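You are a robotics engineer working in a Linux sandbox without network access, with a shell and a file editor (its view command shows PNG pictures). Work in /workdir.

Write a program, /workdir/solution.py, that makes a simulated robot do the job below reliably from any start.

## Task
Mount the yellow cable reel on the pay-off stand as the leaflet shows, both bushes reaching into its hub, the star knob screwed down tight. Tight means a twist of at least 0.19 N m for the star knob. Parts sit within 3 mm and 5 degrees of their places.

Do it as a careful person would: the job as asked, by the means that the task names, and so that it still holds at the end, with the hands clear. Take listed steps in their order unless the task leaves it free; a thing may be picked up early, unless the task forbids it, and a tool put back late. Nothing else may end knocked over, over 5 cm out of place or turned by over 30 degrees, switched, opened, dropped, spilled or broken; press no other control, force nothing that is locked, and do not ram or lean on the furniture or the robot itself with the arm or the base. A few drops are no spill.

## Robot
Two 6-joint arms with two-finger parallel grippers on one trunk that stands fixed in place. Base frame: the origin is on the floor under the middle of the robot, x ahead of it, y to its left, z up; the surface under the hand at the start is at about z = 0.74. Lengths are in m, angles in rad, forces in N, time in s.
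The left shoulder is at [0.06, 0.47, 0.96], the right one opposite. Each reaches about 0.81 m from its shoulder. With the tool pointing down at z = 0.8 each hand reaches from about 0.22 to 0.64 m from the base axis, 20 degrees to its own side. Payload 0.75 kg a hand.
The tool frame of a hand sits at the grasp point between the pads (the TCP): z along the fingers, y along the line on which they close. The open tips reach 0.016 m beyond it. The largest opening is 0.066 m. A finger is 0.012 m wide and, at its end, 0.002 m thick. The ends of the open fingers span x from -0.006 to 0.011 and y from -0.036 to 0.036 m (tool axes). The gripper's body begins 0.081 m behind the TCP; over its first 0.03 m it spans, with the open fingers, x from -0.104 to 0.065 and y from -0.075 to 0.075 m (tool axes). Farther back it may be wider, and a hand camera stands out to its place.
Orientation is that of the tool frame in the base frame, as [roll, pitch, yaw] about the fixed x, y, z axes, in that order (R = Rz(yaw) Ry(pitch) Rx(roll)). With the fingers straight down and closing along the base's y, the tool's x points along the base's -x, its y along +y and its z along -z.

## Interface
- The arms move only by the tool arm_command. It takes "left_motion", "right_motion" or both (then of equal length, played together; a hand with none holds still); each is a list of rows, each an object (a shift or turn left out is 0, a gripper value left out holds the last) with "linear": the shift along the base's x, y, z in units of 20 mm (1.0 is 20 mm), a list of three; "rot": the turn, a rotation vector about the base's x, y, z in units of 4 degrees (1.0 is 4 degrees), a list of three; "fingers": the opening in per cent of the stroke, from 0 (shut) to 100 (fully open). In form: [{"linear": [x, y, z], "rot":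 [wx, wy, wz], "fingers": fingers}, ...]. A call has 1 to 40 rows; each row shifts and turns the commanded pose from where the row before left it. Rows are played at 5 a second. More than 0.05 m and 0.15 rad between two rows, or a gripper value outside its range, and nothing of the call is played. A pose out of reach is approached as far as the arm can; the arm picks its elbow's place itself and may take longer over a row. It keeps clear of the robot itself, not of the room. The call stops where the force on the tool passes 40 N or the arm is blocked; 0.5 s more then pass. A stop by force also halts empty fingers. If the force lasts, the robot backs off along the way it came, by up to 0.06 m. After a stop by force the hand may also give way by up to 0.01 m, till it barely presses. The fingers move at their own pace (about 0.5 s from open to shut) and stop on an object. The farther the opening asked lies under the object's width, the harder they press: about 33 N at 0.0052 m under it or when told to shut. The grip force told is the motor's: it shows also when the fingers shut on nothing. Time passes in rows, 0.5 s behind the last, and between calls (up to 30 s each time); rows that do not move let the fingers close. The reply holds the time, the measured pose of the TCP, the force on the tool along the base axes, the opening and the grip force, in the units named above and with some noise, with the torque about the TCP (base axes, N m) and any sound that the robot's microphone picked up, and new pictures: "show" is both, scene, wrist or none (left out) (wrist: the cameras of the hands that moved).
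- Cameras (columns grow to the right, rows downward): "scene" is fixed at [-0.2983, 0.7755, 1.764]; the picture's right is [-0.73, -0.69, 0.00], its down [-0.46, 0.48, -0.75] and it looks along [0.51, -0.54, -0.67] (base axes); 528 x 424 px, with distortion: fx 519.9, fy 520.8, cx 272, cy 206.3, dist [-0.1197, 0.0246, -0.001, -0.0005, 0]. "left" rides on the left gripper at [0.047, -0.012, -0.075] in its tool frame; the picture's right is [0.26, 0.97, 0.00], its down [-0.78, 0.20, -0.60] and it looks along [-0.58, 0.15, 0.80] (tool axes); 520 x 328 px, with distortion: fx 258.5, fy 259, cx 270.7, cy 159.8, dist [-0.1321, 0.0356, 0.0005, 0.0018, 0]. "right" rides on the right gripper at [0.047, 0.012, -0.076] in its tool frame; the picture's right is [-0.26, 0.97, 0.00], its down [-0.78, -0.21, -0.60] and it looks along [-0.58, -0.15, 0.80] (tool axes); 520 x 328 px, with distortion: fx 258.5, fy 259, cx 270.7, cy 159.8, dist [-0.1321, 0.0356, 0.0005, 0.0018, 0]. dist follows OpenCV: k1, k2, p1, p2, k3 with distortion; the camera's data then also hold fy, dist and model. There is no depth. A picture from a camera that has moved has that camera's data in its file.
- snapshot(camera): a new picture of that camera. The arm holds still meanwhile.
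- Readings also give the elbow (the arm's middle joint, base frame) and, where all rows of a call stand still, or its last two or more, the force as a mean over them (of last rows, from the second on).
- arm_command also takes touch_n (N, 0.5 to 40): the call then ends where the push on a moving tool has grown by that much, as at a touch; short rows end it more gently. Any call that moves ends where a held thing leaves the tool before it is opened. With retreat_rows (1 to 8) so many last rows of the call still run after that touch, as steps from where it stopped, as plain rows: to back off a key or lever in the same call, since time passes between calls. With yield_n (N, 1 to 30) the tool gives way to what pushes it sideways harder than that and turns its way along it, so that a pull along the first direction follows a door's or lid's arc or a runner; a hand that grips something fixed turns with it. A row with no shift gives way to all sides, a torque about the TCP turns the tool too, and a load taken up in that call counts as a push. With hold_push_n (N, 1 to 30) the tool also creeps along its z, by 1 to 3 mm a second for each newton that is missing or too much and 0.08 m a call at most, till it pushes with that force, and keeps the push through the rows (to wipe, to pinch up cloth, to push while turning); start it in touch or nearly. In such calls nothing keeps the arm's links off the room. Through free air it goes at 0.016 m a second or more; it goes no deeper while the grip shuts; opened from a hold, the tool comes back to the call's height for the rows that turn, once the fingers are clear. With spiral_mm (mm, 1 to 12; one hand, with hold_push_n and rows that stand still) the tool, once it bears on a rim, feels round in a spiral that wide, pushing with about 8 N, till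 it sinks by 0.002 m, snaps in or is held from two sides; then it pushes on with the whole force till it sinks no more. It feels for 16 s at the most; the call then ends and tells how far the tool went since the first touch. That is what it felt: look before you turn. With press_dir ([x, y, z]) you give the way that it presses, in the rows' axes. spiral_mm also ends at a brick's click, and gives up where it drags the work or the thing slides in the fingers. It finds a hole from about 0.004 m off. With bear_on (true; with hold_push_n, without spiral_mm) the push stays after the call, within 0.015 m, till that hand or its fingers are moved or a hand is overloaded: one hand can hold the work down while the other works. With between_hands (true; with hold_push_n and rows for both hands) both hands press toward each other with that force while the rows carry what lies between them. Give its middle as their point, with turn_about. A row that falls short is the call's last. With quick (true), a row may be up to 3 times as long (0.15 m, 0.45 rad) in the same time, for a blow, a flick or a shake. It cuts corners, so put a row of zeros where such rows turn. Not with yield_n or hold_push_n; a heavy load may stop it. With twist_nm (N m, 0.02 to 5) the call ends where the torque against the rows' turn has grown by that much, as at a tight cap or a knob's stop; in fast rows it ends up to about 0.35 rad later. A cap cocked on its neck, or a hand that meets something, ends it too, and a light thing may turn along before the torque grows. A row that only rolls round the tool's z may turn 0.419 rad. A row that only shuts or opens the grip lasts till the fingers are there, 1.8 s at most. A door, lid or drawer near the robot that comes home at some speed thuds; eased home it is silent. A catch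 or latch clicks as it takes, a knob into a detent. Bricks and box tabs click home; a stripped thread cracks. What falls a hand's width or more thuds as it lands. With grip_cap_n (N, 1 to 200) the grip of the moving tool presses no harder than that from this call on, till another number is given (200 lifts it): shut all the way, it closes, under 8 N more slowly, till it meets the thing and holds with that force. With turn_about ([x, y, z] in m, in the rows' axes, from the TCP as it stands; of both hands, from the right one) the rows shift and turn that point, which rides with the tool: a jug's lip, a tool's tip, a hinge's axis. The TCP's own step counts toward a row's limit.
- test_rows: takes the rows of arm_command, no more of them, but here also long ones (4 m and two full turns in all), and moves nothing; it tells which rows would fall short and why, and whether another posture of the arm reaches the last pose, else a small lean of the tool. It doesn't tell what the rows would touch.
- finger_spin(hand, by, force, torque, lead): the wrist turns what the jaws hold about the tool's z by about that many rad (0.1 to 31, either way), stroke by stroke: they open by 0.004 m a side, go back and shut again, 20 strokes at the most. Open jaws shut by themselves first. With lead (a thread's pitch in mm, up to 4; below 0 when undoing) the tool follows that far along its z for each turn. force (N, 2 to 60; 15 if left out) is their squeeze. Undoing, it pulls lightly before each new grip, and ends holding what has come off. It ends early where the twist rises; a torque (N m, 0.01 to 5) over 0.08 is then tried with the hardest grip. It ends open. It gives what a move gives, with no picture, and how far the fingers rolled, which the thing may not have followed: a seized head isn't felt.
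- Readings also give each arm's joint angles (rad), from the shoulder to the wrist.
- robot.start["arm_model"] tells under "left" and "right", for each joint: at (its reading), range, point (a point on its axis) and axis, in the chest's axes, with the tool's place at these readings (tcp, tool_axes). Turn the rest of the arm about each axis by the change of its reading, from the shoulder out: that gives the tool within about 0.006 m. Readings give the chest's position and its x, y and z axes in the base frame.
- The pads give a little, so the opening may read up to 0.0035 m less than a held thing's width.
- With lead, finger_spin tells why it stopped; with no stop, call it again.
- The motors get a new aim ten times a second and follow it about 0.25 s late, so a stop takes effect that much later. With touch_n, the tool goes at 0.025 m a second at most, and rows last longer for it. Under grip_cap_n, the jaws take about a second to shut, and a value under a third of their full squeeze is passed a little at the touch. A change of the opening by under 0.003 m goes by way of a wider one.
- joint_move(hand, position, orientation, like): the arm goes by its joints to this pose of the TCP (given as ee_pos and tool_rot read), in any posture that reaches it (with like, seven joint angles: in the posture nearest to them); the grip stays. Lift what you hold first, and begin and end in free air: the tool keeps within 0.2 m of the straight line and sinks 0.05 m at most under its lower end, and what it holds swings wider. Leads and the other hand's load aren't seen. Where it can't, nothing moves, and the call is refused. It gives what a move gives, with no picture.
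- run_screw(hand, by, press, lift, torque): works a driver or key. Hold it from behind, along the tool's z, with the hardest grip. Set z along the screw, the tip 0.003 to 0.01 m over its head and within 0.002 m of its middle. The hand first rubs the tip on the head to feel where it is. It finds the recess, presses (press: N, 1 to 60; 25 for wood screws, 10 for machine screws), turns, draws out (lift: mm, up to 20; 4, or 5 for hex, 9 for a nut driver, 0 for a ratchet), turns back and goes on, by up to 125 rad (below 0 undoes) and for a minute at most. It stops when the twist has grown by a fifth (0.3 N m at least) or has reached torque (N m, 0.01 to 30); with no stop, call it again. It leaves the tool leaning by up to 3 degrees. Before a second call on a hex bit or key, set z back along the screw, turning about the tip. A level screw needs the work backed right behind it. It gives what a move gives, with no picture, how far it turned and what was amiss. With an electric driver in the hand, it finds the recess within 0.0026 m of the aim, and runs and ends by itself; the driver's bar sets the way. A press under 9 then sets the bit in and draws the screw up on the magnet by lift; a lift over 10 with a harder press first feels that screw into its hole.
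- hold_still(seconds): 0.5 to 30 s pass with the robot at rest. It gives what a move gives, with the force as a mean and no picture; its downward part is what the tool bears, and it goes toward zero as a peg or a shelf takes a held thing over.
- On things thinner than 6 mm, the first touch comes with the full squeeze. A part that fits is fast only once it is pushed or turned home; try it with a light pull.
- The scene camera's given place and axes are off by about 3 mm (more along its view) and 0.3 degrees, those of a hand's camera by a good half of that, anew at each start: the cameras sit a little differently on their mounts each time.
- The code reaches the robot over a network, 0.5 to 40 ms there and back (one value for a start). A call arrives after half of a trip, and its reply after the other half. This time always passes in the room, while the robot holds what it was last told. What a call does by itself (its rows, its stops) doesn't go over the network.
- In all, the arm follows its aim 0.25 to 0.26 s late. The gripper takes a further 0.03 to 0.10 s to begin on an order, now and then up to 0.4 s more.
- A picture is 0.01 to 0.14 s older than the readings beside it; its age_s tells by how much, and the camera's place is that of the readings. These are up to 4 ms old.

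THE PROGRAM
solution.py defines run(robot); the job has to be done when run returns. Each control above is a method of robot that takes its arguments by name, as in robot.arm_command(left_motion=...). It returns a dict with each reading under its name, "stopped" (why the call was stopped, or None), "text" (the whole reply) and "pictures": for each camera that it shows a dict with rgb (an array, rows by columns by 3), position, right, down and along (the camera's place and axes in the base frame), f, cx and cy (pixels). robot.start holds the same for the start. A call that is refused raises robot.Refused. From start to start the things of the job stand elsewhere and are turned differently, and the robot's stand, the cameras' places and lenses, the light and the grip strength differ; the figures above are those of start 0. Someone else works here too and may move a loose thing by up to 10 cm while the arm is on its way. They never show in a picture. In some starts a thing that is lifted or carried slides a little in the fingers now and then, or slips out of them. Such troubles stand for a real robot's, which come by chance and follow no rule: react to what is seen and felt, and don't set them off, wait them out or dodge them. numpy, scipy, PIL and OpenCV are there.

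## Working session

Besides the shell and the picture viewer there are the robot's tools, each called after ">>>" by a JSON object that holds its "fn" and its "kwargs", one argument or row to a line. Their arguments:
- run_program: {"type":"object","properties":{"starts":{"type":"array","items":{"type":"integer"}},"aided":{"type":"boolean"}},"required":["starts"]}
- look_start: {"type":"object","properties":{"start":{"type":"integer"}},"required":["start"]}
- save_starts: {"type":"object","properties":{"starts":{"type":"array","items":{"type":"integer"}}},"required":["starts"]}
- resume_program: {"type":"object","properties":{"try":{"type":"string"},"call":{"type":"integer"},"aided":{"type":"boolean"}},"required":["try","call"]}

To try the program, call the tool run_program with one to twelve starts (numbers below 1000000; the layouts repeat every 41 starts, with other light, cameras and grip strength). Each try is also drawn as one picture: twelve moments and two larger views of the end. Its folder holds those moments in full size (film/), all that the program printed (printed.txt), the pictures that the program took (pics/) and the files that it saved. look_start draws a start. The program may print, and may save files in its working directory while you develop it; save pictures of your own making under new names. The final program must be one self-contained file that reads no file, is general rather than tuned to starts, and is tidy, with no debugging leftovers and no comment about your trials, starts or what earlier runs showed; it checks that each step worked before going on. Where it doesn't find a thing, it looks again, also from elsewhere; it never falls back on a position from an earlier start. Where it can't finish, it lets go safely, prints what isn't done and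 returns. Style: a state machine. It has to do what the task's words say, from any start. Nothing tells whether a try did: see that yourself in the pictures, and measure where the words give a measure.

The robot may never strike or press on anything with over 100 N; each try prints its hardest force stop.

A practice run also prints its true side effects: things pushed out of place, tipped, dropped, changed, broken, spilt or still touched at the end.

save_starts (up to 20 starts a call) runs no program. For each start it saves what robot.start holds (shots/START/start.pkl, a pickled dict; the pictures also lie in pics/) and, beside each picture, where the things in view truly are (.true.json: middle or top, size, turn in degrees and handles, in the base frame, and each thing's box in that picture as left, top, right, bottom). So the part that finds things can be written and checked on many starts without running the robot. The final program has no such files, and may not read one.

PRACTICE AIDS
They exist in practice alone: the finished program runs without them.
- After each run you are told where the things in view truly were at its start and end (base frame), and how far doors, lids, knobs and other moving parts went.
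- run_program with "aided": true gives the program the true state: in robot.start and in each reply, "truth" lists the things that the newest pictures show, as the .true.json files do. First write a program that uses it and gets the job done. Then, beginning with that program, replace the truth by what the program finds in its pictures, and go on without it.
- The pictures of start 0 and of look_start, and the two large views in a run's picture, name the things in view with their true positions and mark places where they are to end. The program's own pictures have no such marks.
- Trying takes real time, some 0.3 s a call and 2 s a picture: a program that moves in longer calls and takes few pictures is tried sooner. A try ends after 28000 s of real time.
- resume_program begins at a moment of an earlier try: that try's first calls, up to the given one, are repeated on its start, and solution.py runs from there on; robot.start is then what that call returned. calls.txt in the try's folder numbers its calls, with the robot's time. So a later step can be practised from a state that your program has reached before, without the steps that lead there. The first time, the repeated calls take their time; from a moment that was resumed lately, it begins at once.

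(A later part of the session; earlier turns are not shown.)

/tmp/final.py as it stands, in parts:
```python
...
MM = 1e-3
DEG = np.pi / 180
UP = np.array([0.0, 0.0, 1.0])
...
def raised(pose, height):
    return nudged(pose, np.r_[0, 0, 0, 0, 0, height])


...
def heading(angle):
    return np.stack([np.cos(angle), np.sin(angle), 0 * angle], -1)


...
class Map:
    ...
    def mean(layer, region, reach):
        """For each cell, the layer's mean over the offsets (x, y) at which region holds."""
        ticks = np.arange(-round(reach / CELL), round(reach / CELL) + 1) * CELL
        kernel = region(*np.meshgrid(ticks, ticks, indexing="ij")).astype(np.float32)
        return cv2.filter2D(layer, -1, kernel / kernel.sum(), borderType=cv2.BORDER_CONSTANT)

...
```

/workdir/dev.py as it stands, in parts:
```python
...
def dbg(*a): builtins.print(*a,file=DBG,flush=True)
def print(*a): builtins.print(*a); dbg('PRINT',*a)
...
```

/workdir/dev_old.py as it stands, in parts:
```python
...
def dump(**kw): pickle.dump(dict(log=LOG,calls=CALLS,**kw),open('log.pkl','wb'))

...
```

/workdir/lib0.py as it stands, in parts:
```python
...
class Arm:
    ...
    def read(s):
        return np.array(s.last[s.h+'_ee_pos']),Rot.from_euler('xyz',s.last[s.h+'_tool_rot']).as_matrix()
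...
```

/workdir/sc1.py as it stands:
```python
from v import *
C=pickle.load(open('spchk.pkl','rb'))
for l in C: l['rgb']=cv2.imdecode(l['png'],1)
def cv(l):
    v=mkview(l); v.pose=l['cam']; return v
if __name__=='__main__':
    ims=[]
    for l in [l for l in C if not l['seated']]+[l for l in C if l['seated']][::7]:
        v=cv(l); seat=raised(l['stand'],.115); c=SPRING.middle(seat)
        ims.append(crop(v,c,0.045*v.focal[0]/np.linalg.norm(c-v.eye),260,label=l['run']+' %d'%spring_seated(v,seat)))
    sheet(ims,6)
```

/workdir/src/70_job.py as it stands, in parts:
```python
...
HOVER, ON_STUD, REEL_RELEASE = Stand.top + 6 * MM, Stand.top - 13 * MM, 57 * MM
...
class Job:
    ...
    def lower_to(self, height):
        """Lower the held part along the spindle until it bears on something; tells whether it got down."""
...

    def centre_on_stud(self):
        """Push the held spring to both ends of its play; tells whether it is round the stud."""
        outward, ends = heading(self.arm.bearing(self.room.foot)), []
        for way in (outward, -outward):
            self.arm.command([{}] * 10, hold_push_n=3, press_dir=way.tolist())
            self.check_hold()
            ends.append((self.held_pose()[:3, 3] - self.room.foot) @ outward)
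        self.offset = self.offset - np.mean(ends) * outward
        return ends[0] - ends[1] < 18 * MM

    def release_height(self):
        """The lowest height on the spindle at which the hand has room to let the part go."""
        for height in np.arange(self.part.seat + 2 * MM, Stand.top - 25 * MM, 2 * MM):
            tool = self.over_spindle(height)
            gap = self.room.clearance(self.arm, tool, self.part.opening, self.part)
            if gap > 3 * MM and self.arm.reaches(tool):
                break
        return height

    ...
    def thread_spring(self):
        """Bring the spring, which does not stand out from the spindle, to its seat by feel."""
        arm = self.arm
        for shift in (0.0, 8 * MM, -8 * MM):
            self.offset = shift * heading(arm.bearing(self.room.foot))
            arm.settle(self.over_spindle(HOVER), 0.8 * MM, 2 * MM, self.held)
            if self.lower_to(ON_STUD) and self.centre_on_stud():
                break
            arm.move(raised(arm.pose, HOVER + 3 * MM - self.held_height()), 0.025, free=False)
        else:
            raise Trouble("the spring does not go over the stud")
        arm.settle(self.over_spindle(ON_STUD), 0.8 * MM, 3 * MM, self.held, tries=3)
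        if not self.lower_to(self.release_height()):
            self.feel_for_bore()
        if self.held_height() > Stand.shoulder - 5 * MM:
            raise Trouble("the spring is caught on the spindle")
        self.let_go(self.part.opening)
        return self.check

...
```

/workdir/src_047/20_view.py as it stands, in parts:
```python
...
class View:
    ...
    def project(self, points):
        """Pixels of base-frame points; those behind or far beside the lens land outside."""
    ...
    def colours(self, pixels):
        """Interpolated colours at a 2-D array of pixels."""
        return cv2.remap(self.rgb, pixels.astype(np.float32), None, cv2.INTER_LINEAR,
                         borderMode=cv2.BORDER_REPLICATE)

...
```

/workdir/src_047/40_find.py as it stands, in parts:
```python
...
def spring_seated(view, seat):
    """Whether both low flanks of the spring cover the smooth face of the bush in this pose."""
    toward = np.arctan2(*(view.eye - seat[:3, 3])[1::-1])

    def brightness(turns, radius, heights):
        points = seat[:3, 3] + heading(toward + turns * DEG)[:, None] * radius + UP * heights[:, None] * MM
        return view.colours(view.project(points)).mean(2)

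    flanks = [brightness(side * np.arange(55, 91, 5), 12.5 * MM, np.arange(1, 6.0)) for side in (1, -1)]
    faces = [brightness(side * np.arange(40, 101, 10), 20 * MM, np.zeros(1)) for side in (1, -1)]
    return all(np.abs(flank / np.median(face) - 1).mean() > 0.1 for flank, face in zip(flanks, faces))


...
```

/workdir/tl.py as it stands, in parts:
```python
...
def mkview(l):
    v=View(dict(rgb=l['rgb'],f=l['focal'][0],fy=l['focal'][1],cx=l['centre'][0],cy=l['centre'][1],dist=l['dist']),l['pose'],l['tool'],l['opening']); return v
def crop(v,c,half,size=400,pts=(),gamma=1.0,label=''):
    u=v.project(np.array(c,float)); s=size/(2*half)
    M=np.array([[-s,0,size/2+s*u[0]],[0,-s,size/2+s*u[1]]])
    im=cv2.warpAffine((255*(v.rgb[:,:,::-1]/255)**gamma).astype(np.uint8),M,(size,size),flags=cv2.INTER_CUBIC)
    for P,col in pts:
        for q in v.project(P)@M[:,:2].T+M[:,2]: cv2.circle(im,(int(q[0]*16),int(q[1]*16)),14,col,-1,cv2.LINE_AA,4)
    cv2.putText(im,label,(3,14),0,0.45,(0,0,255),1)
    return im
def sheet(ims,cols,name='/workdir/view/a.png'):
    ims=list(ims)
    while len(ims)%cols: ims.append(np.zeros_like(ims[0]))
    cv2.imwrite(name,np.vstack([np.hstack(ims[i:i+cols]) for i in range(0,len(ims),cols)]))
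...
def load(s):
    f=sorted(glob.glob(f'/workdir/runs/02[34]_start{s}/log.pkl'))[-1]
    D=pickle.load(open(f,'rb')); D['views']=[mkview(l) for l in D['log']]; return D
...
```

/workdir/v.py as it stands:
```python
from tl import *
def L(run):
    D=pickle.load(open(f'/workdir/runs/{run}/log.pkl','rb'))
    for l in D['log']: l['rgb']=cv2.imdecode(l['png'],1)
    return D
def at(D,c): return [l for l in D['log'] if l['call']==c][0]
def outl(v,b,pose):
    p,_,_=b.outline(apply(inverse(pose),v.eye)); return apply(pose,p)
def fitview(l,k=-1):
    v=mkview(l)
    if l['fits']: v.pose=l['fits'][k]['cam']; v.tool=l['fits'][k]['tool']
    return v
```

View /workdir/view/a.png

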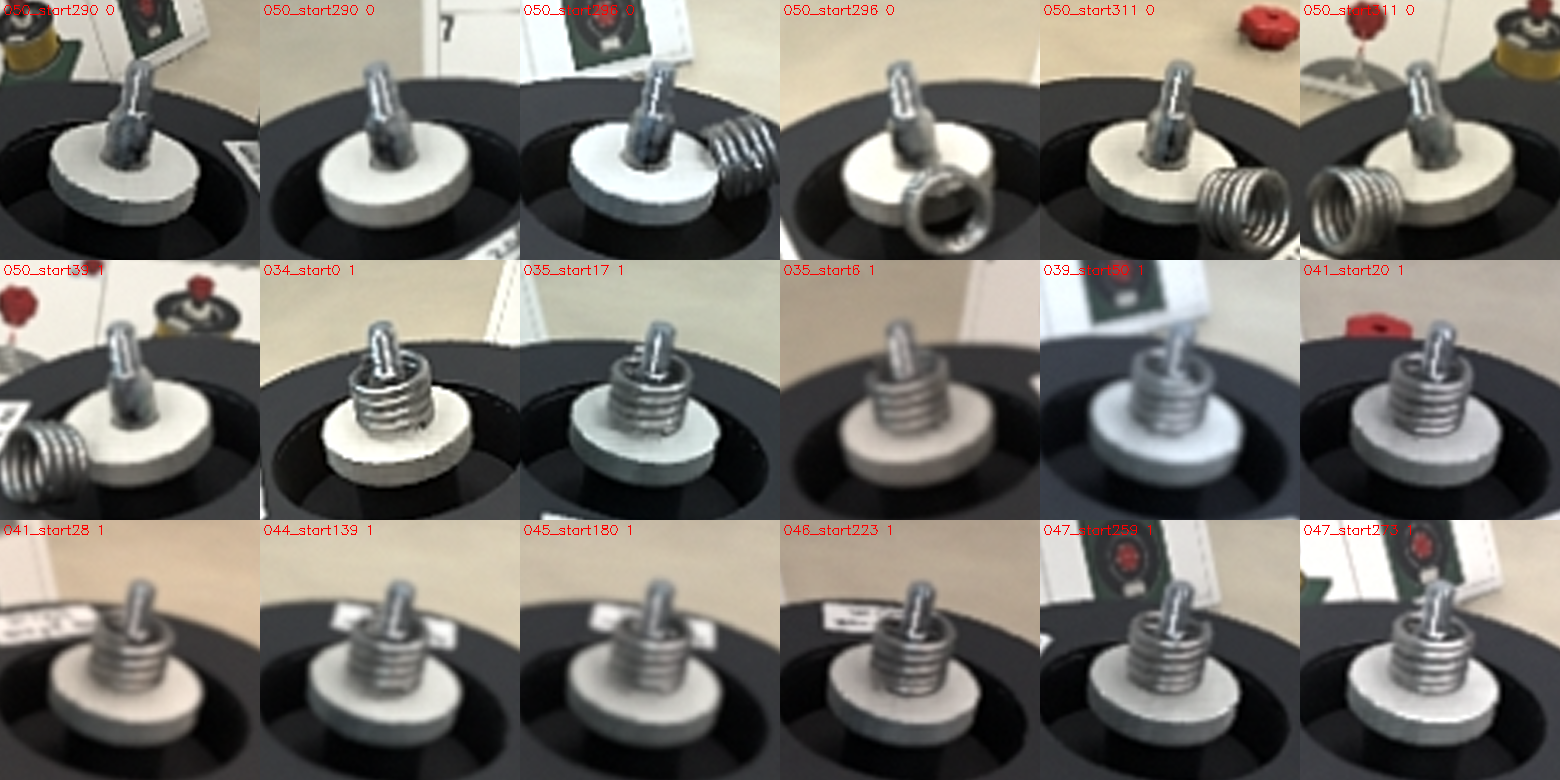

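```bash
cd /workdir; export MALLOC_TRIM_THRESHOLD_=1000000000 MALLOC_MMAP_THRESHOLD_=1000000000
cat > sc2.py <<'E'
from sc1 import *
def old(view, seat):
    toward = np.arctan2(*(view.eye - seat[:3, 3])[1::-1])
    def brightness(turns, radius, heights):
        points = seat[:3, 3] + heading(toward + turns * DEG)[:, None] * radius + UP * heights[:, None] * MM
        return view.colours(view.project(points)).mean(2)
    flanks = [brightness(side * np.arange(55, 91, 5), 12.5 * MM, np.arange(1, 6.0)) for side in (1, -1)]
    faces = [brightness(side * np.arange(40, 101, 10), 20 * MM, np.zeros(1)) for side in (1, -1)]
    return min(np.abs(flank / np.median(face) - 1).mean() for flank, face in zip(flanks, faces))
def prof(view,seat):
    across = heading(np.arctan2(*(view.eye - seat[:3, 3])[1::-1]) + np.pi / 2)
    points = seat[:3, 3] + (across * np.arange(-22, 22.1, 0.5)[:, None, None] + UP * np.arange(-3, 5, 0.5)[:, None]) * MM
    light = view.colours(view.project(points)).mean(2)
    face = max(np.median(light[:10]), np.median(light[-10:]))
    return np.abs(light / face - 1).mean(1)
def width(view,seat,t):
    c=prof(view,seat)>t; m=len(c)//2
    a=np.argmin(np.r_[c[m:],False])/2; b=np.argmin(np.r_[c[m::-1],False])/2
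    return a,b
R=[]
for l in C:
    v=cv(l); seat=raised(l['stand'],.115)
    r=[old(v,seat)]
    for t in (.08,.12,.16): a,b=width(v,seat,t); r+=[a+b,min(a,b)]
    R.append(r)
    if not l['seated']: print(l['run'],np.round(r,2))
P=np.array([r for r,l in zip(R,C) if l['seated']])
print(np.percentile(P,[0,2,10,50,100],axis=0).round(2))
E
python sc2.py; sed -n '/class View/,/^def /p' src/20_view.py
```

```text
050_start290 [ 0.04 29.    9.5  25.    9.   23.    9.  ]
050_start290 [ 0.07 24.5  10.5  22.   10.   19.5   9.5 ]
050_start296 [ 0.03 20.    9.5  19.    9.5  18.    9.  ]
050_start296 [ 0.01 18.5   8.5  17.5   8.   17.    8.  ]
050_start311 [ 0.06 27.5   9.   24.    9.   19.5   8.5 ]
050_start311 [ 0.09 21.5   9.   19.    8.5  18.5   8.5 ]
050_start39 [ 0.11 23.5  10.   21.    9.5  18.5   9.  ]
[[ 0.32 31.5  14.   29.   13.5  28.5  13.  ]
 [ 0.36 32.5  14.   29.5  13.5  29.   13.5 ]
 [ 0.37 34.75 14.5  31.75 14.   29.75 13.5 ]
 [ 0.43 37.25 15.   35.   14.5  33.   14.5 ]
 [ 0.53 38.5  16.   37.5  15.5  35.5  15.  ]]
class View:
    """A picture with the pose of its camera and, on a hand, of the fingers in it."""

    def __init__(self, picture, pose, tool=None, opening=0.0):
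        self.rgb = np.asarray(picture["rgb"], np.float32)
        self.focal = np.array([picture["f"], picture.get("fy", picture["f"])])
        self.centre = np.array([picture["cx"], picture["cy"]])
        self.dist = np.array(picture.get("dist", np.zeros(5)), float)
        self.size = np.array(self.rgb.shape[1::-1])
        self.pose, self.tool, self.opening = pose, tool, opening
        self.slope_maps = {}

    @property
    def eye(self):
        return self.pose[:3, 3]

    def project(self, points):
        """Pixels of base-frame points; those behind or far beside the lens land outside."""
        local = (points - self.eye) @ self.pose[:3, :3]
        depth = np.maximum(local[..., 2], 1e-4)
        x, y = np.clip(local[..., 0] / depth, -2, 2), np.clip(local[..., 1] / depth, -2, 2)
        k1, k2, p1, p2, k3 = self.dist
        r = x * x + y * y
        gain = 1 + r * (k1 + r * (k2 + r * k3))
        bent = np.stack([x * gain + 2 * p1 * x * y + p2 * (r + 2 * x * x),
                         y * gain + 2 * p2 * x * y + p1 * (r + 2 * y * y)], -1)
        return bent * self.focal + self.centre

    def shows(self, points, margin=2 * MM):
        """Which points lie inside the picture and are not behind the hand's own fingers."""
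        pixels = self.project(points)
        seen = np.all((pixels > 3) & (pixels < self.size - 4), -1)
        if self.tool is not None:
            to_tool = inverse(self.tool)
            seen &= ~behind_fingers(apply(to_tool, self.eye), apply(to_tool, points),
                                    self.opening, margin)
        return seen

    def clear_pixels(self):
        """1 at the pixels that show the room, 0 at those on or near the hand's own fingers."""
        width, height = self.size
        grid = np.stack(np.meshgrid(np.arange(1.5, width, 4), np.arange(1.5, height, 4)), -1)
        rays = cv2.undistortPoints(((grid - self.centre) / self.focal).reshape(-1, 1, 2), np.eye(3), self.dist)
        points = apply(self.pose, 0.3 * np.dstack([rays, np.ones((len(rays), 1))]))
        clear = self.shows(points, 3 * MM).reshape(grid.shape[:2])
        return cv2.resize(clear.astype(np.float32), (width, height))

    def colours(self, pixels):
        """Interpolated colours at a 2-D array of pixels."""
        return cv2.remap(self.rgb, pixels.astype(np.float32), None, cv2.INTER_LINEAR,
                         borderMode=cv2.BORDER_REPLICATE)

    def glare(self, points):
        """How far the picture is blown out to white at these points."""
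        return ramp(self.colours(self.project(points)[None])[0].min(1), 228, 246)

    def normals(self, points, tangents):
        """Pixels of outline points, and unit vectors along and across the outline there."""
        pixels = self.project(points)
        along = self.project(points + tangents * 0.1 * MM) - pixels
        along /= np.maximum(np.linalg.norm(along, axis=-1, keepdims=True), 1e-9)
        return pixels, along, along[..., ::-1] * [-1, 1]

    def strengths(self, pixels, across, signal, blur):
        """How sharply the colour changes across an outline, at a 2-D array of pixels."""
        if blur not in self.slope_maps:
            smooth = cv2.GaussianBlur(self.rgb, (0, 0), blur)
            level = (smooth.mean(2, keepdims=True) + 30) / blur
            self.slope_maps[blur] = [np.gradient(smooth, axis=axis) / level for axis in (1, 0)]
        pixels = pixels.astype(np.float32)
        slope = sum(cv2.remap(slopes, pixels, None, cv2.INTER_LINEAR) * across[:, [k]].astype(np.float32)
                    for k, slopes in enumerate(self.slope_maps[blur]))
        return np.where(signal.any(1), -np.einsum("npc,pc->np", slope, signal),
                        np.sqrt(np.einsum("npc,npc->np", slope, slope) / 3))

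    def edges(self, points, tangents, span, signal):
        """Search across the outline, span pixels each way: edge pixels, normals, strengths.

        signal holds for each point the weights of the colour mix that falls toward the
        outside of the outline; with all three zero any change of colour counts.
        """
        pixels, along, across = self.normals(points, tangents)
        offsets = np.arange(-span - 2, span + 2.01, 0.5)
        line = pixels[:, None] + offsets[:, None] * across[:, None]
        profile = sum(self.colours(line + k * along[:, None]) for k in (-1, 0, 1)) / 3
        slope = gaussian_filter1d(profile, 1.4, axis=1, order=1) * 2
        strength = np.where(signal.any(1)[:, None], -(slope * signal[:, None]).sum(2),
                            np.linalg.norm(slope, axis=2) / np.sqrt(3))
        peaks = (strength >= np.roll(strength, 1, 1)) & (strength > np.roll(strength, -1, 1))
        merit = np.maximum(strength, 0) ** 0.7 * peaks * (1 - 0.6 * (offsets / (span + 1)) ** 2)
        best = merit[:, 3:-3].argmax(1) + 3
        row = np.arange(len(best))
        a, b, c = (strength[row, best + k] for k in (-1, 0, 1))
        found = offsets[best] + 0.5 * np.clip((a - c) / (2 * (a - 2 * b + c) - 1e-9), -1, 1)
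        contrast = b * peaks[row, best] / (profile[row, best].mean(1) + 30)
        return pixels + found[:, None] * across, across, contrast


# A finger as a convex wedge: rows (normal, offset) in the tool frame, y from its inner face.
FINGER_WEDGE = np.array([[0, -1, 0, 0.0], [0, 0, 1, 16 * MM], [-0.965, 0, 0.262, 5.3 * MM],
                         [0.950, 0, 0.313, 13.5 * MM], [0, 0.925, 0.38, 8.7 * MM]])


def behind_fingers(eye, points, opening, margin):
```

```bash
cd /workdir; for r in 034 035 039 041 044 045 046 047 048; do echo $r $(ls -d runs/${r}_* | wc -l); done; grep -H "not in the fingers" runs/0{34,35,39,41,44,45,46,47,48}_*/printed.txt | sed 's/printed.txt//' | sort | uniq -c; echo; grep -h "Trouble" runs/0{41,44,45,46,47,48}_*/printed.txt | cut -c1-90 | sort | uniq -c; grep -n -B12 -A12 "40" runs/050_start287/dbg.txt | grep -n -B14 -A12 "Trouble: the left" | cut -c1-220
```

```text
034 6
035 12
039 12
041 10
044 8
045 8
046 12
047 12
048 11
      1 runs/034_start5/:Trouble: the upper bush is not in the fingers.
      1 runs/035_start48/:Trouble: the lower bush is not in the fingers.
      1 runs/039_start50/:Trouble: the cork disc is not in the fingers.
      6 runs/044_start124/:Trouble: the star knob is not in the fingers.
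      1 runs/044_start127/:Trouble: the cork disc is not in the fingers.
      1 runs/044_start132/:Trouble: the cork disc is not in the fingers.
      1 runs/044_start134/:Trouble: the cork disc is not in the fingers.
      1 runs/045_start166/:Trouble: the cork disc is not in the fingers.
      1 runs/046_start223/:Trouble: the spring is not in the fingers.
      1 runs/048_start36/:Trouble: the lower bush is not in the fingers.

     27 Trouble: TEST DROP.
      9 Trouble: no hand can take the reel where it lies.
     12 Trouble: no hand can take the upper bush where it lies.
      4 Trouble: the cork disc is not in the fingers.
      5 Trouble: the cork disc is not where it was.
      2 Trouble: the fingers do not get down to the reel.
      1 Trouble: the left arm was stopped: stopped in row 1 (left hand): the held thing left the t
      1 Trouble: the left arm was stopped: stopped in row 10 (left hand): the held thing left the 
      3 Trouble: the left arm was stopped: stopped in row 3 (left hand): the force on the tool pas
      1 Trouble: the left arm was stopped: stopped in row 3 (left hand): the held thing left the t
      1 Trouble: the left arm was stopped: stopped in row 4 (left hand): the held thing left the t
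      1 Trouble: the left arm was stopped: stopped in row 6 (left hand): the arm was blocked (hand
      3 Trouble: the left arm was stopped: stopped in row 7 (left hand): the held thing left the t
      1 Trouble: the lower bush is not in the fingers.
      5 Trouble: the lower bush is not where it was.
      7 Trouble: the reel is not where it was.
      1 Trouble: the spring is not in the fingers.
     17 Trouble: the spring is not where it was.
      2 Trouble: the star knob does not go onto its stud.
      1 Trouble: the star knob is not between the fingers.
      6 Trouble: the star knob is not in the fingers.
      1 Trouble: the star knob is not where it was.
      3 Trouble: the upper bush is not where it was.
16---
17-44-    112 held at [  0.3  -0.6 122.9] F [ 0.2 -0.2 -5. ] off [-0.5 -0.9  2.2]
18-45-   [113] {'heard': 'thud'}
19-46-114 t152 CHECK
20-47-    118 watch stand s0.98 n117 d[-2.6  2.6  3. ] r[-0.   0.1 -0. ] at[ 1.  -0.2 -0.7] tilt0.1 
21-48-    118 find_on_spindle lower s0.78 n124 d[-0.4 -0.1  0.4] r[-0.9 -0.5 -0. ] at[-0.4 -0.1 29.4] tilt1.1 true [0.397, 0.12, 0.781] t0 y-46.0
22-49-118 t159 JUDGE
23-50-PRINT The lower bush is mounted.
24-51-118 t159 CHOOSE
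25-52-    plan reel left lean 0 turn 0 cost 2.0 at [0.47  0.329 0.74 ] stop None
26-53-118 t159 APPROACH
27-54-    122 approach reel s0.98 n180 d[ 0.9  0.2 -2.7] r[-0.1  0.3 -0. ] at[ 64.  205.2  -2.7] tilt0.3 true [0.462, 0.325, 0.773] t0 y-90.0
28-55-122 t164 PICK
29-56:   [stop 125] stopped in row 5 (left hand): the force on the tool passed its limit at 40 N (the readings are from after the stop); the commanded pose is now the measured one
30:57:PRINT Trouble: the left arm was stopped: stopped in row 5 (left hand): the force on the tool passed its limit at 40 N (the readings are from after the stop); the commanded pose is now the measured one.
31-58-125 t168 RECOVER
32-59-128 t172 SEARCH
33-60-133 t178 CHOOSE
34-61-    plan reel left lean 0 turn 0 cost 2.0 at [0.539 0.384 0.74 ] stop None
35-62-133 t178 APPROACH
36-63-    136 approach reel s1.00 n180 d[ 1.1  0.2 -3.4] r[-0.1  0.3 -0. ] at[132.6 261.   -3.4] tilt0.3 true [0.53, 0.38, 0.773] t0 y-90.0
37-64-136 t183 PICK
38-65:    140 grip w37.0 F [ 2.6 -0.1  4.5]
39-66-    142 look_in_hand reel s0.89 n102 d[-0.4 -0.2  0.5] r[-0.3 -0.3  0. ] at[129.2 261.7  21.3] tilt0.8 true [0.528, 0.382, 0.797] t0 y-90.0
40-67-142 t190 CARRY
41-68-    145 look_in_hand reel s0.87 n100 d[ 0.1 -0.  -0.1] r[ 0.1 -0.1  0. ] at[ -1.    3.1 180.6] tilt0.2 true [0.396, 0.123, 0.954] t1 y-125.0
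42-69-146 t196 THREAD
```

```bash
cd /workdir; grep -n "Trouble\|stop " runs/050_start287/dbg.txt | cut -c1-260 | head; grep -n "plan" runs/050_start296/dbg.txt | cut -c1-200
```

```text
5:    plan cork disc left lean 25 turn 0 cost 4.5 at [ 0.441 -0.041  0.74 ] stop None
25:    plan lower bush right lean 45 turn 50 cost 7.7 at [ 0.454 -0.201  0.74 ] stop None
52:    plan reel left lean 0 turn 0 cost 2.0 at [0.47  0.329 0.74 ] stop None
56:   [stop 125] stopped in row 5 (left hand): the force on the tool passed its limit at 40 N (the readings are from after the stop); the commanded pose is now the measured one
57:PRINT Trouble: the left arm was stopped: stopped in row 5 (left hand): the force on the tool passed its limit at 40 N (the readings are from after the stop); the commanded pose is now the measured one.
61:    plan reel left lean 0 turn 0 cost 2.0 at [0.539 0.384 0.74 ] stop None
82:    plan upper bush left lean 25 turn 0 cost 4.5 at [ 0.338 -0.102  0.74 ] stop None
109:    plan spring left lean 5 turn 60 cost 4.8 at [0.269 0.138 0.74 ] stop None
143:PRINT Trouble: TEST DROP.
5:    plan cork disc right lean 5 turn 0 cost 2.5 at [ 0.548 -0.224  0.74 ] stop (array([ 0.25 , -0.055,  0.74 ]), 0, 90)
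14:    plan cork disc left lean 15 turn -70 cost 5.2 at [ 0.251 -0.055  0.74 ] stop None
36:    plan lower bush left lean 20 turn 0 cost 4.1 at [ 0.43  -0.015  0.74 ] stop None
56:    plan star knob left lean 15 turn 19 cost 4.5 at [0.527 0.124 0.74 ] stop (array([0.49 , 0.605, 0.74 ]), 0, 0)
65:    plan reel left lean 0 turn 0 cost 2.0 at [0.304 0.326 0.74 ] stop None
84:    plan upper bush right lean 45 turn 40 cost 7.5 at [ 0.33  -0.018  0.74 ] stop None
106:    plan spring right lean 45 turn -30 cost 7.2 at [ 0.52  -0.083  0.74 ] stop None
```

```bash
cd /workdir; for f in $(grep -l "held thing left" runs/0{25,26,27,28,29,30,31,32,33,34,35,36,37,38,39,40,41,42,43,44,45,46,47,49,50}_*/dbg.txt 2>/dev/null); do echo == $f; awk '/^[0-9]+ t[0-9]+ /{st=$0} /plan /{pl=$2" "$3} /stop.*held thing left/{print pl, "|", st, "|", substr($0,1,50)}' $f; done; grep -n -B8 -A14 "spring is not in the fingers" runs/046_start223/dbg.txt | cut -c1-190
```

```text
== runs/025_start5/dbg.txt
reel left | 173 t253 CARRY |    [stop 174] stopped in row 6 (left hand): the he
reel left | 173 t253 CARRY | PRINT Trouble: the left arm was stopped: stopped i
== runs/034_start5/dbg.txt
upper bush | 200 t351 PICK |    [stop 209] stopped in row 1 (left hand): the he
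star knob | 366 t603 SCREW |    [stop 401] stopped in row 13 (left hand): the h
== runs/035_start3/dbg.txt
reel right | 138 t217 CARRY |    [stop 139] stopped in row 7 (right hand): the h
reel right | 138 t217 CARRY | PRINT Trouble: the right arm was stopped: stopped 
== runs/037_start0/dbg.txt
star knob | 164 t230 CARRY |    [stop 166] stopped in row 3 (right hand): the h
star knob | 164 t230 CARRY | PRINT Trouble: the right arm was stopped: stopped 
== runs/039_start48/dbg.txt
cork disc | 51 t87 CARRY |    [stop 53] stopped in row 12 (right hand): the h
cork disc | 51 t87 CARRY | PRINT Trouble: the right arm was stopped: stopped 
== runs/039_start56/dbg.txt
star knob | 247 t381 CARRY |    [stop 248] stopped in row 7 (right hand): the h
star knob | 247 t381 CARRY | PRINT Trouble: the right arm was stopped: stopped 
star knob | 469 t820 CARRY |    [stop 470] stopped in row 7 (right hand): the h
star knob | 469 t820 CARRY | PRINT Trouble: the right arm was stopped: stopped 
== runs/042_start3/dbg.txt
lower bush | 211 t562 PUT_DOWN |    [stop 212] stopped in row 7 (right hand): the h
lower bush | 211 t562 PUT_DOWN | PRINT Trouble: the right arm was stopped: stopped 
== runs/043_start5/dbg.txt
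lower bush | 182 t310 PUT_DOWN |    [stop 186] stopped in row 1 (right hand): the h
== runs/043_start8/dbg.txt
star knob | 75 t133 PUT_DOWN |    [stop 76] stopped in row 7 (right hand): the he
star knob | 75 t133 PUT_DOWN | PRINT Trouble: the right arm was stopped: stopped 
== runs/044_start127/dbg.txt
cork disc | 106 t187 PUT_DOWN |    [stop 107] stopped in row 4 (left hand): the he
cork disc | 106 t187 PUT_DOWN | PRINT Trouble: the left arm was stopped: stopped i
== runs/046_start206/dbg.txt
lower bush | 80 t135 CARRY |    [stop 82] stopped in row 1 (left hand): the hel
lower bush | 80 t135 CARRY | PRINT Trouble: the left arm was stopped: stopped i
reel left | 146 t248 CARRY |    [stop 147] stopped in row 7 (left hand): the he
reel left | 146 t248 CARRY | PRINT Trouble: the left arm was stopped: stopped i
== runs/046_start223/dbg.txt
spring right | 239 t348 PICK |    [stop 244] stopped in row 1 (right hand): the h
== runs/047_start260/dbg.txt
star knob | 265 t372 SCREW |    [stop 283] stopped in row 34 (left hand): the h
== runs/047_start273/dbg.txt
reel left | 113 t160 CARRY |    [stop 115] stopped in row 10 (left hand): the h
reel left | 113 t160 CARRY | PRINT Trouble: the left arm was stopped: stopped i
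== runs/050_start324/dbg.txt
reel left | 118 t160 CARRY |    [stop 120] stopped in row 7 (left hand): the he
reel left | 118 t160 CARRY | PRINT Trouble: the left arm was stopped: stopped i
104-PRINT The upper bush is mounted.
105-235 t340 CHOOSE
106-    plan spring right lean 20 turn -40 cost 5.0 at [ 0.346 -0.369  0.74 ] stop None
107-235 t340 APPROACH
108-    239 approach spring s0.89 n59 d[-0.7  0.7  0.9] r[-0.   0.1  0. ] at[-157.9 -292.8    0.9] tilt0.1 true [0.338, -0.372, 0.751] t0 y132.0
109-239 t348 PICK
110-    242 grip w26.2 F [-1.2 -0.6  0.2]
111-   [stop 244] stopped in row 1 (right hand): the held thing left the tool; the commanded pose is now the measured one
112:PRINT Trouble: the spring is not in the fingers.
113-244 t354 RECOVER
114-247 t358 SEARCH
115-    259 SPACE spring n3 s0.90 t4 at[ 0.35  -0.365  0.753] 5s true [0.341, -0.366, 0.751] t0 y122.0
116-259 t376 CHOOSE
117-    plan spring right lean 20 turn 40 cost 5.0 at [ 0.35  -0.365  0.74 ] stop None
118-259 t376 APPROACH
119-    262 approach spring s0.95 n62 d[0.2 0.4 0.1] r[-0.1  0.1 -0. ] at[-154.1 -286.7    0.1] tilt0.1 true [0.341, -0.366, 0.751] t0 y122.0
120-262 t385 PICK
121-    266 grip w26.5 F [-2.7 -1.1  2.2]
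122-    268 look_in_hand spring s0.95 n39 d[-0.4 -1.5  0.9] r[-4.6 -3.1 -0. ] at[-151.5 -289.3   32.7] tilt5.9 true [0.344, -0.368, 0.783] t0 y122.0
123-268 t391 CARRY
124-272 t397 THREAD
125-    276 held at [  0.3   3.1 142.8] F [0.7 0.4 1.7] off [0. 0. 0.]
126-    279 held at [ -0.1  -0.1 120. ] F [1.1 0.2 1.8] off [0. 0. 0.]
```

```bash
cd /workdir; export MALLOC_TRIM_THRESHOLD_=1000000000 MALLOC_MMAP_THRESHOLD_=1000000000
cat > /tmp/e.py <<'E'
import sys; sys.path.insert(0,'/workdir'); from ed import sub
sub('40_find.py','.mean() > 0.1 for flank','.mean() > 0.2 for flank')
s=open('/workdir/src/70_job.py').read()
a=s.index('    def centre_on_stud'); b=s.index('    def release_height')
open('/workdir/src/70_job.py','w').write(s[:a]+s[b:])
sub('70_job.py','(0.0, 8 * MM, -8 * MM)','(0.0, 5 * MM, -5 * MM)','if self.lower_to(ON_STUD) and self.centre_on_stud():','if self.lower_to(ON_STUD):')
E
python /tmp/e.py
cat > sd0.py <<'E'
from v import *
out=[]
for d in sorted(glob.glob('runs/0[4-5]*')):
    if not os.path.exists(d+'/log.pkl') or 'SPACE spring' not in open(d+'/dbg.txt').read(): continue
    D=pickle.load(open(d+'/log.pkl','rb')); log=D['log']
    stand=[c['stand'] for c in D['check'].values()][-1]
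    for line in open(d+'/dbg.txt'):
        if 'SPACE spring' in line:
            n=int(line.split()[0]); k=int(line.split()[3][1:]); V=[l for l in log if l['call']<=n][-k:]
            t=[t for l in V for t in l['truth'] if 'spring' in t['name']]
            st=[t for l in log for t in l['truth'] if 'stand' in t['name']]
            at=np.array(line.split('at[')[1].split(']')[0].split(),float)
            there=bool(t) and np.linalg.norm(at-t[0]['centre'])<.035
            out.append(dict(run=d[5:],n=n,views=V,true=t[0] if there else None,at=at,stand=stand,state=V[0]['state']))
            print(d[5:],V[0]['state'],there,line.strip()[:120])
pickle.dump(out,open('spdrop.pkl','wb'))
E
python sd0.py | grep -v False
```

```text
046_start223 search True 259 SPACE spring n3 s0.90 t4 at[ 0.35  -0.365  0.753] 5s true [0.341, -0.366, 0.751] t0 y122.0
050_start287 oracle True 299 SPACE spring n3 s0.47 t30 at[0.28  0.139 0.75 ] 1s true [0.272, 0.136, 0.753] t90 y-107.0
050_start287 search True 309 SPACE spring n3 s0.49 t21 at[0.279 0.14  0.75 ] 1s true [0.272, 0.136, 0.753] t90 y-107.0
050_start290 oracle True 266 SPACE spring n3 s0.29 t40 at[ 0.527 -0.145  0.85 ] 1s true [0.529, -0.152, 0.858] t90 y-16.0
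050_start296 oracle True 280 SPACE spring n3 s0.33 t72 at[0.391 0.088 0.866] 2s true [0.383, 0.087, 0.855] t68 y-8.0
050_start301 oracle True 249 SPACE spring n3 s0.43 t18 at[ 0.235 -0.114  0.753] 1s true [0.24, -0.109, 0.753] t90 y-101.0
050_start301 search True 297 SPACE spring n3 s0.42 t18 at[ 0.239 -0.108  0.747] 1s true [0.24, -0.109, 0.753] t90 y-101.0
050_start305 oracle True 350 SPACE spring n3 s0.84 t6 at[ 0.406 -0.225  0.752] 1s true [0.397, -0.227, 0.751] t0 y113.0
050_start305 search True 360 SPACE spring n3 s0.85 t3 at[ 0.406 -0.225  0.752] 1s true [0.397, -0.227, 0.751] t0 y113.0
050_start305 oracle True 390 SPACE spring n3 s0.32 t62 at[ 0.473 -0.14   0.849] 1s true [0.458, -0.115, 0.856] t0 y149.0
050_start311 oracle True 301 SPACE spring n3 s0.48 t14 at[ 0.493 -0.21   0.747] 1s true [0.492, -0.212, 0.753] t90 y99.0
050_start311 search True 335 SPACE spring n3 s0.50 t14 at[ 0.492 -0.211  0.752] 1s true [0.492, -0.212, 0.753] t90 y99.0
050_start311 oracle True 369 SPACE spring n3 s0.42 t17 at[0.354 0.023 0.85 ] 1s true [0.36, 0.02, 0.855] t119 y89.0
050_start320 oracle True 249 SPACE spring n3 s0.33 t17 at[ 0.396 -0.138  0.837] 1s true [0.372, -0.13, 0.856] t0 y158.0
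050_start324 oracle True 275 SPACE spring n3 s0.52 t17 at[ 0.276 -0.409  0.751] 1s true [0.279, -0.405, 0.753] t90 y-131.0
050_start324 search True 285 SPACE spring n3 s0.51 t17 at[ 0.276 -0.409  0.752] 1s true [0.279, -0.405, 0.753] t90 y-131.0
050_start327 oracle True 270 SPACE spring n3 s0.47 t8 at[ 0.348 -0.003  0.855] 1s true [0.346, 0.002, 0.856] t0 y59.0
050_start39 oracle True 297 SPACE spring n3 s0.83 t4 at[ 0.283 -0.055  0.753] 1s true [0.282, -0.057, 0.751] t180 y180.0
050_start39 search True 307 SPACE spring n3 s0.86 t6 at[ 0.283 -0.055  0.753] 1s true [0.282, -0.057, 0.751] t180 y180.0
```

```bash
cd /workdir; export MALLOC_TRIM_THRESHOLD_=1000000000 MALLOC_MMAP_THRESHOLD_=1000000000
cat > sd1.py <<'E'
from v import *
import copy
X=pickle.load(open('spdrop.pkl','rb'))
for x in X:
    for l in x['views']: l['rgb']=cv2.imdecode(l['png'],1)
    x['V']=[mkview(l) for l in x['views']]
POS=[x for x in X if x['true']]
def mtc(v,place,k=1.3):
    size=int(k*4.5e-3*v.focal[0]/np.linalg.norm(place-v.eye))//2*2+3
    K=cv2.getStructuringElement(cv2.MORPH_ELLIPSE,(size,size))
    g=np.log(cv2.GaussianBlur(v.rgb.mean(2),(0,0),0.6)+12)
    op=lambda a:cv2.morphologyEx(a,cv2.MORPH_OPEN,K); cl=lambda a:cv2.morphologyEx(a,cv2.MORPH_CLOSE,K)
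    t=np.maximum(op(cl(g))-cl(op(g)),0)
    w=copy.copy(v); w.rgb=np.dstack([255*t/(t+0.4)]*3).astype(np.float32); w.slope_maps={}; return w
def cold(v):
    r,g,b=cv2.split(np.log(v.rgb+12)); t=b-r; t=t-np.median(t)
    w=copy.copy(v); w.rgb=np.dstack([np.clip(60+t*700,0,255)]*3).astype(np.float32); w.slope_maps={}; return w
if __name__=='__main__':
    print(POS[1]['true'])
    ims=[]
    for x in [x for x in POS if x['state']=='oracle'][:11]:
        c=np.array(x['true']['centre'])
        for v in x['V']:
            h=0.035*v.focal[0]/np.linalg.norm(c-v.eye)
            ims+=[crop(v,c,h,150,label=x['run'][4:]),crop(cold(v),c,h,150),crop(mtc(v,c),c,h,150)]
    sheet(ims,9)
E
python sd1.py; sed -n '/^def behind_fingers/,$p' src/20_view.py
```

```text
{'name': 'brake spring', 'centre': [0.272, 0.136, 0.753], 'size': [0.028, 0.027, 0.022], 'yaw': -107.0, 'tilt': 90, 'foot_top_z': [0.74, 0.767]}
def behind_fingers(eye, points, opening, margin):
    """Whether the lines of sight from eye to the points (tool frame) pass through a finger."""
    hidden = np.zeros(points.shape[:-1], bool)
    for side in (1, -1):
        start = eye * [1, side, 1] - [0, opening / 2, 0]
        sight = (points - eye) * [1, side, 1]
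        room = FINGER_WEDGE[:, 3] + margin - FINGER_WEDGE[:, :3] @ start
        rate = sight @ FINGER_WEDGE[:, :3].T
        limit = room / np.where(np.abs(rate) < 1e-9, 1e-9, rate)
        enter = np.where(rate < 0, limit, 0).max(-1)
        leave = np.where(rate >= 0, limit, 1).min(-1)
        hidden |= np.maximum(enter, 0) < np.minimum(leave, 1)
    return hidden


class Fit:
    """Where an outline lies in a picture, how sure that is, and how much of it has edges."""

    def __init__(self, pose, information=np.zeros((6, 6)), support=0.0, count=0):
        self.pose, self.information, self.support, self.count = pose, information, support, count

    @property
    def position(self):
        return self.pose[:3, 3]


def align(view, shape, guess, spread, spans, hidden=None, bearing=0.0):
    """Pull a shape's outline onto the picture's edges, searching spans pixels wide in turn.

    spread is how far the six parts of the pose may be expected to lie from the guess, with x
    toward the bearing; hidden(points) tells outline points that other things cover.
    """
    turn = np.kron(np.eye(2), rotation(UP * bearing))
    prior = turn @ np.diag(1 / np.asarray(spread, float) ** 2) @ turn.T
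    pose = guess
    tolerance = max(1.0, shape.roughness * view.focal[0] / np.linalg.norm(guess[:3, 3] - view.eye))
    for span in np.maximum(spans, 1.5 * tolerance):
        local, tangents, signal = shape.outline(apply(inverse(pose), view.eye))
        seen = view.shows(apply(pose, local), shape.margin)
        if hidden is not None:
            seen &= ~hidden(apply(pose, local))
        if seen.sum() < 8:
            return Fit(guess)
        local = local[seen]
        found, across, contrast = view.edges(apply(pose, local), tangents[seen] @ pose[:3, :3].T,
                                             span, signal[seen])
        trust = np.clip(contrast / shape.contrast - 0.5, 0, 1)

        def misses(place):
            return ((view.project(apply(place, local)) - found) * across).sum(1)

        miss = misses(pose)
        slopes = np.array([misses(nudged(pose, e * 1e-6)) - miss for e in np.eye(6)]).T / 1e-6
        step, offset = np.zeros(6), step_between(guess, pose)
        for scale in np.array([1.0, 0.6, 0.4, 0.3, 0.3]) * span:
            weight = trust / (1 + ((miss + slopes @ step) / scale) ** 2) ** 2 / max(span / 3, 0.7) ** 2
            information = slopes.T @ (slopes * weight[:, None])
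            step = -np.linalg.solve(information + prior, slopes.T @ (weight * miss) + prior @ offset)
        pose = nudged(pose, step)
    hits = trust * (np.abs(misses(pose)) < tolerance)
    # An edge of a pale shape may be lost in glare; there its lack counts for less.
    excused = 0.7 * shape.pale * (1 - hits) * view.glare(apply(pose, local))
    return Fit(pose, information, hits.sum() / (1 - excused).sum(), hits.sum())


def edge_scores(view, shape, pose, shifts, step, hidden=None):
    """How well the shape's outline meets edges for each of these shifts, which lie step apart."""
    pixel = np.linalg.norm(pose[:3, 3] - view.eye) / view.focal[0]
    local, tangents, signal = shape.outline(apply(inverse(pose), view.eye))
    points = apply(pose, local)
    seen = view.shows(points) if hidden is None else view.shows(points) & ~hidden(points)
    if seen.sum() < 8:
        return np.zeros(len(shifts))
    across = view.normals(points[seen], tangents[seen] @ pose[:3, :3].T)[2]
    pixels = view.project(points[seen] + shifts[:, None])
    strength = np.maximum(view.strengths(pixels, across, signal[seen], round(max(0.8, 0.6 * step / pixel), 1)), 0)
    return (strength / (strength + shape.contrast)).mean(1)


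def search(view, shape, guess, reach, hidden=None):
    """The pose, shifted sideways by up to reach, whose outline meets most edges."""
    step = max(np.linalg.norm(guess[:3, 3] - view.eye) / view.focal[0], reach / 14)
    offsets = np.arange(-reach, reach + step / 2, step)
    shifts = np.stack(np.meshgrid(offsets, offsets, [0.0]), -1).reshape(-1, 3)
    best = (0.0, guess)
    for yaw in np.arange(0, shape.symmetry + 1e-9, 10 * DEG)[:6]:
        pose = guess @ upright([0, 0, 0], yaw)
        score = edge_scores(view, shape, pose, shifts, step, hidden)
        if score.max() > best[0]:
            best = (score.max(), nudged(pose, np.r_[0, 0, 0, shifts[score.argmax()]]))
    return best[1]
```

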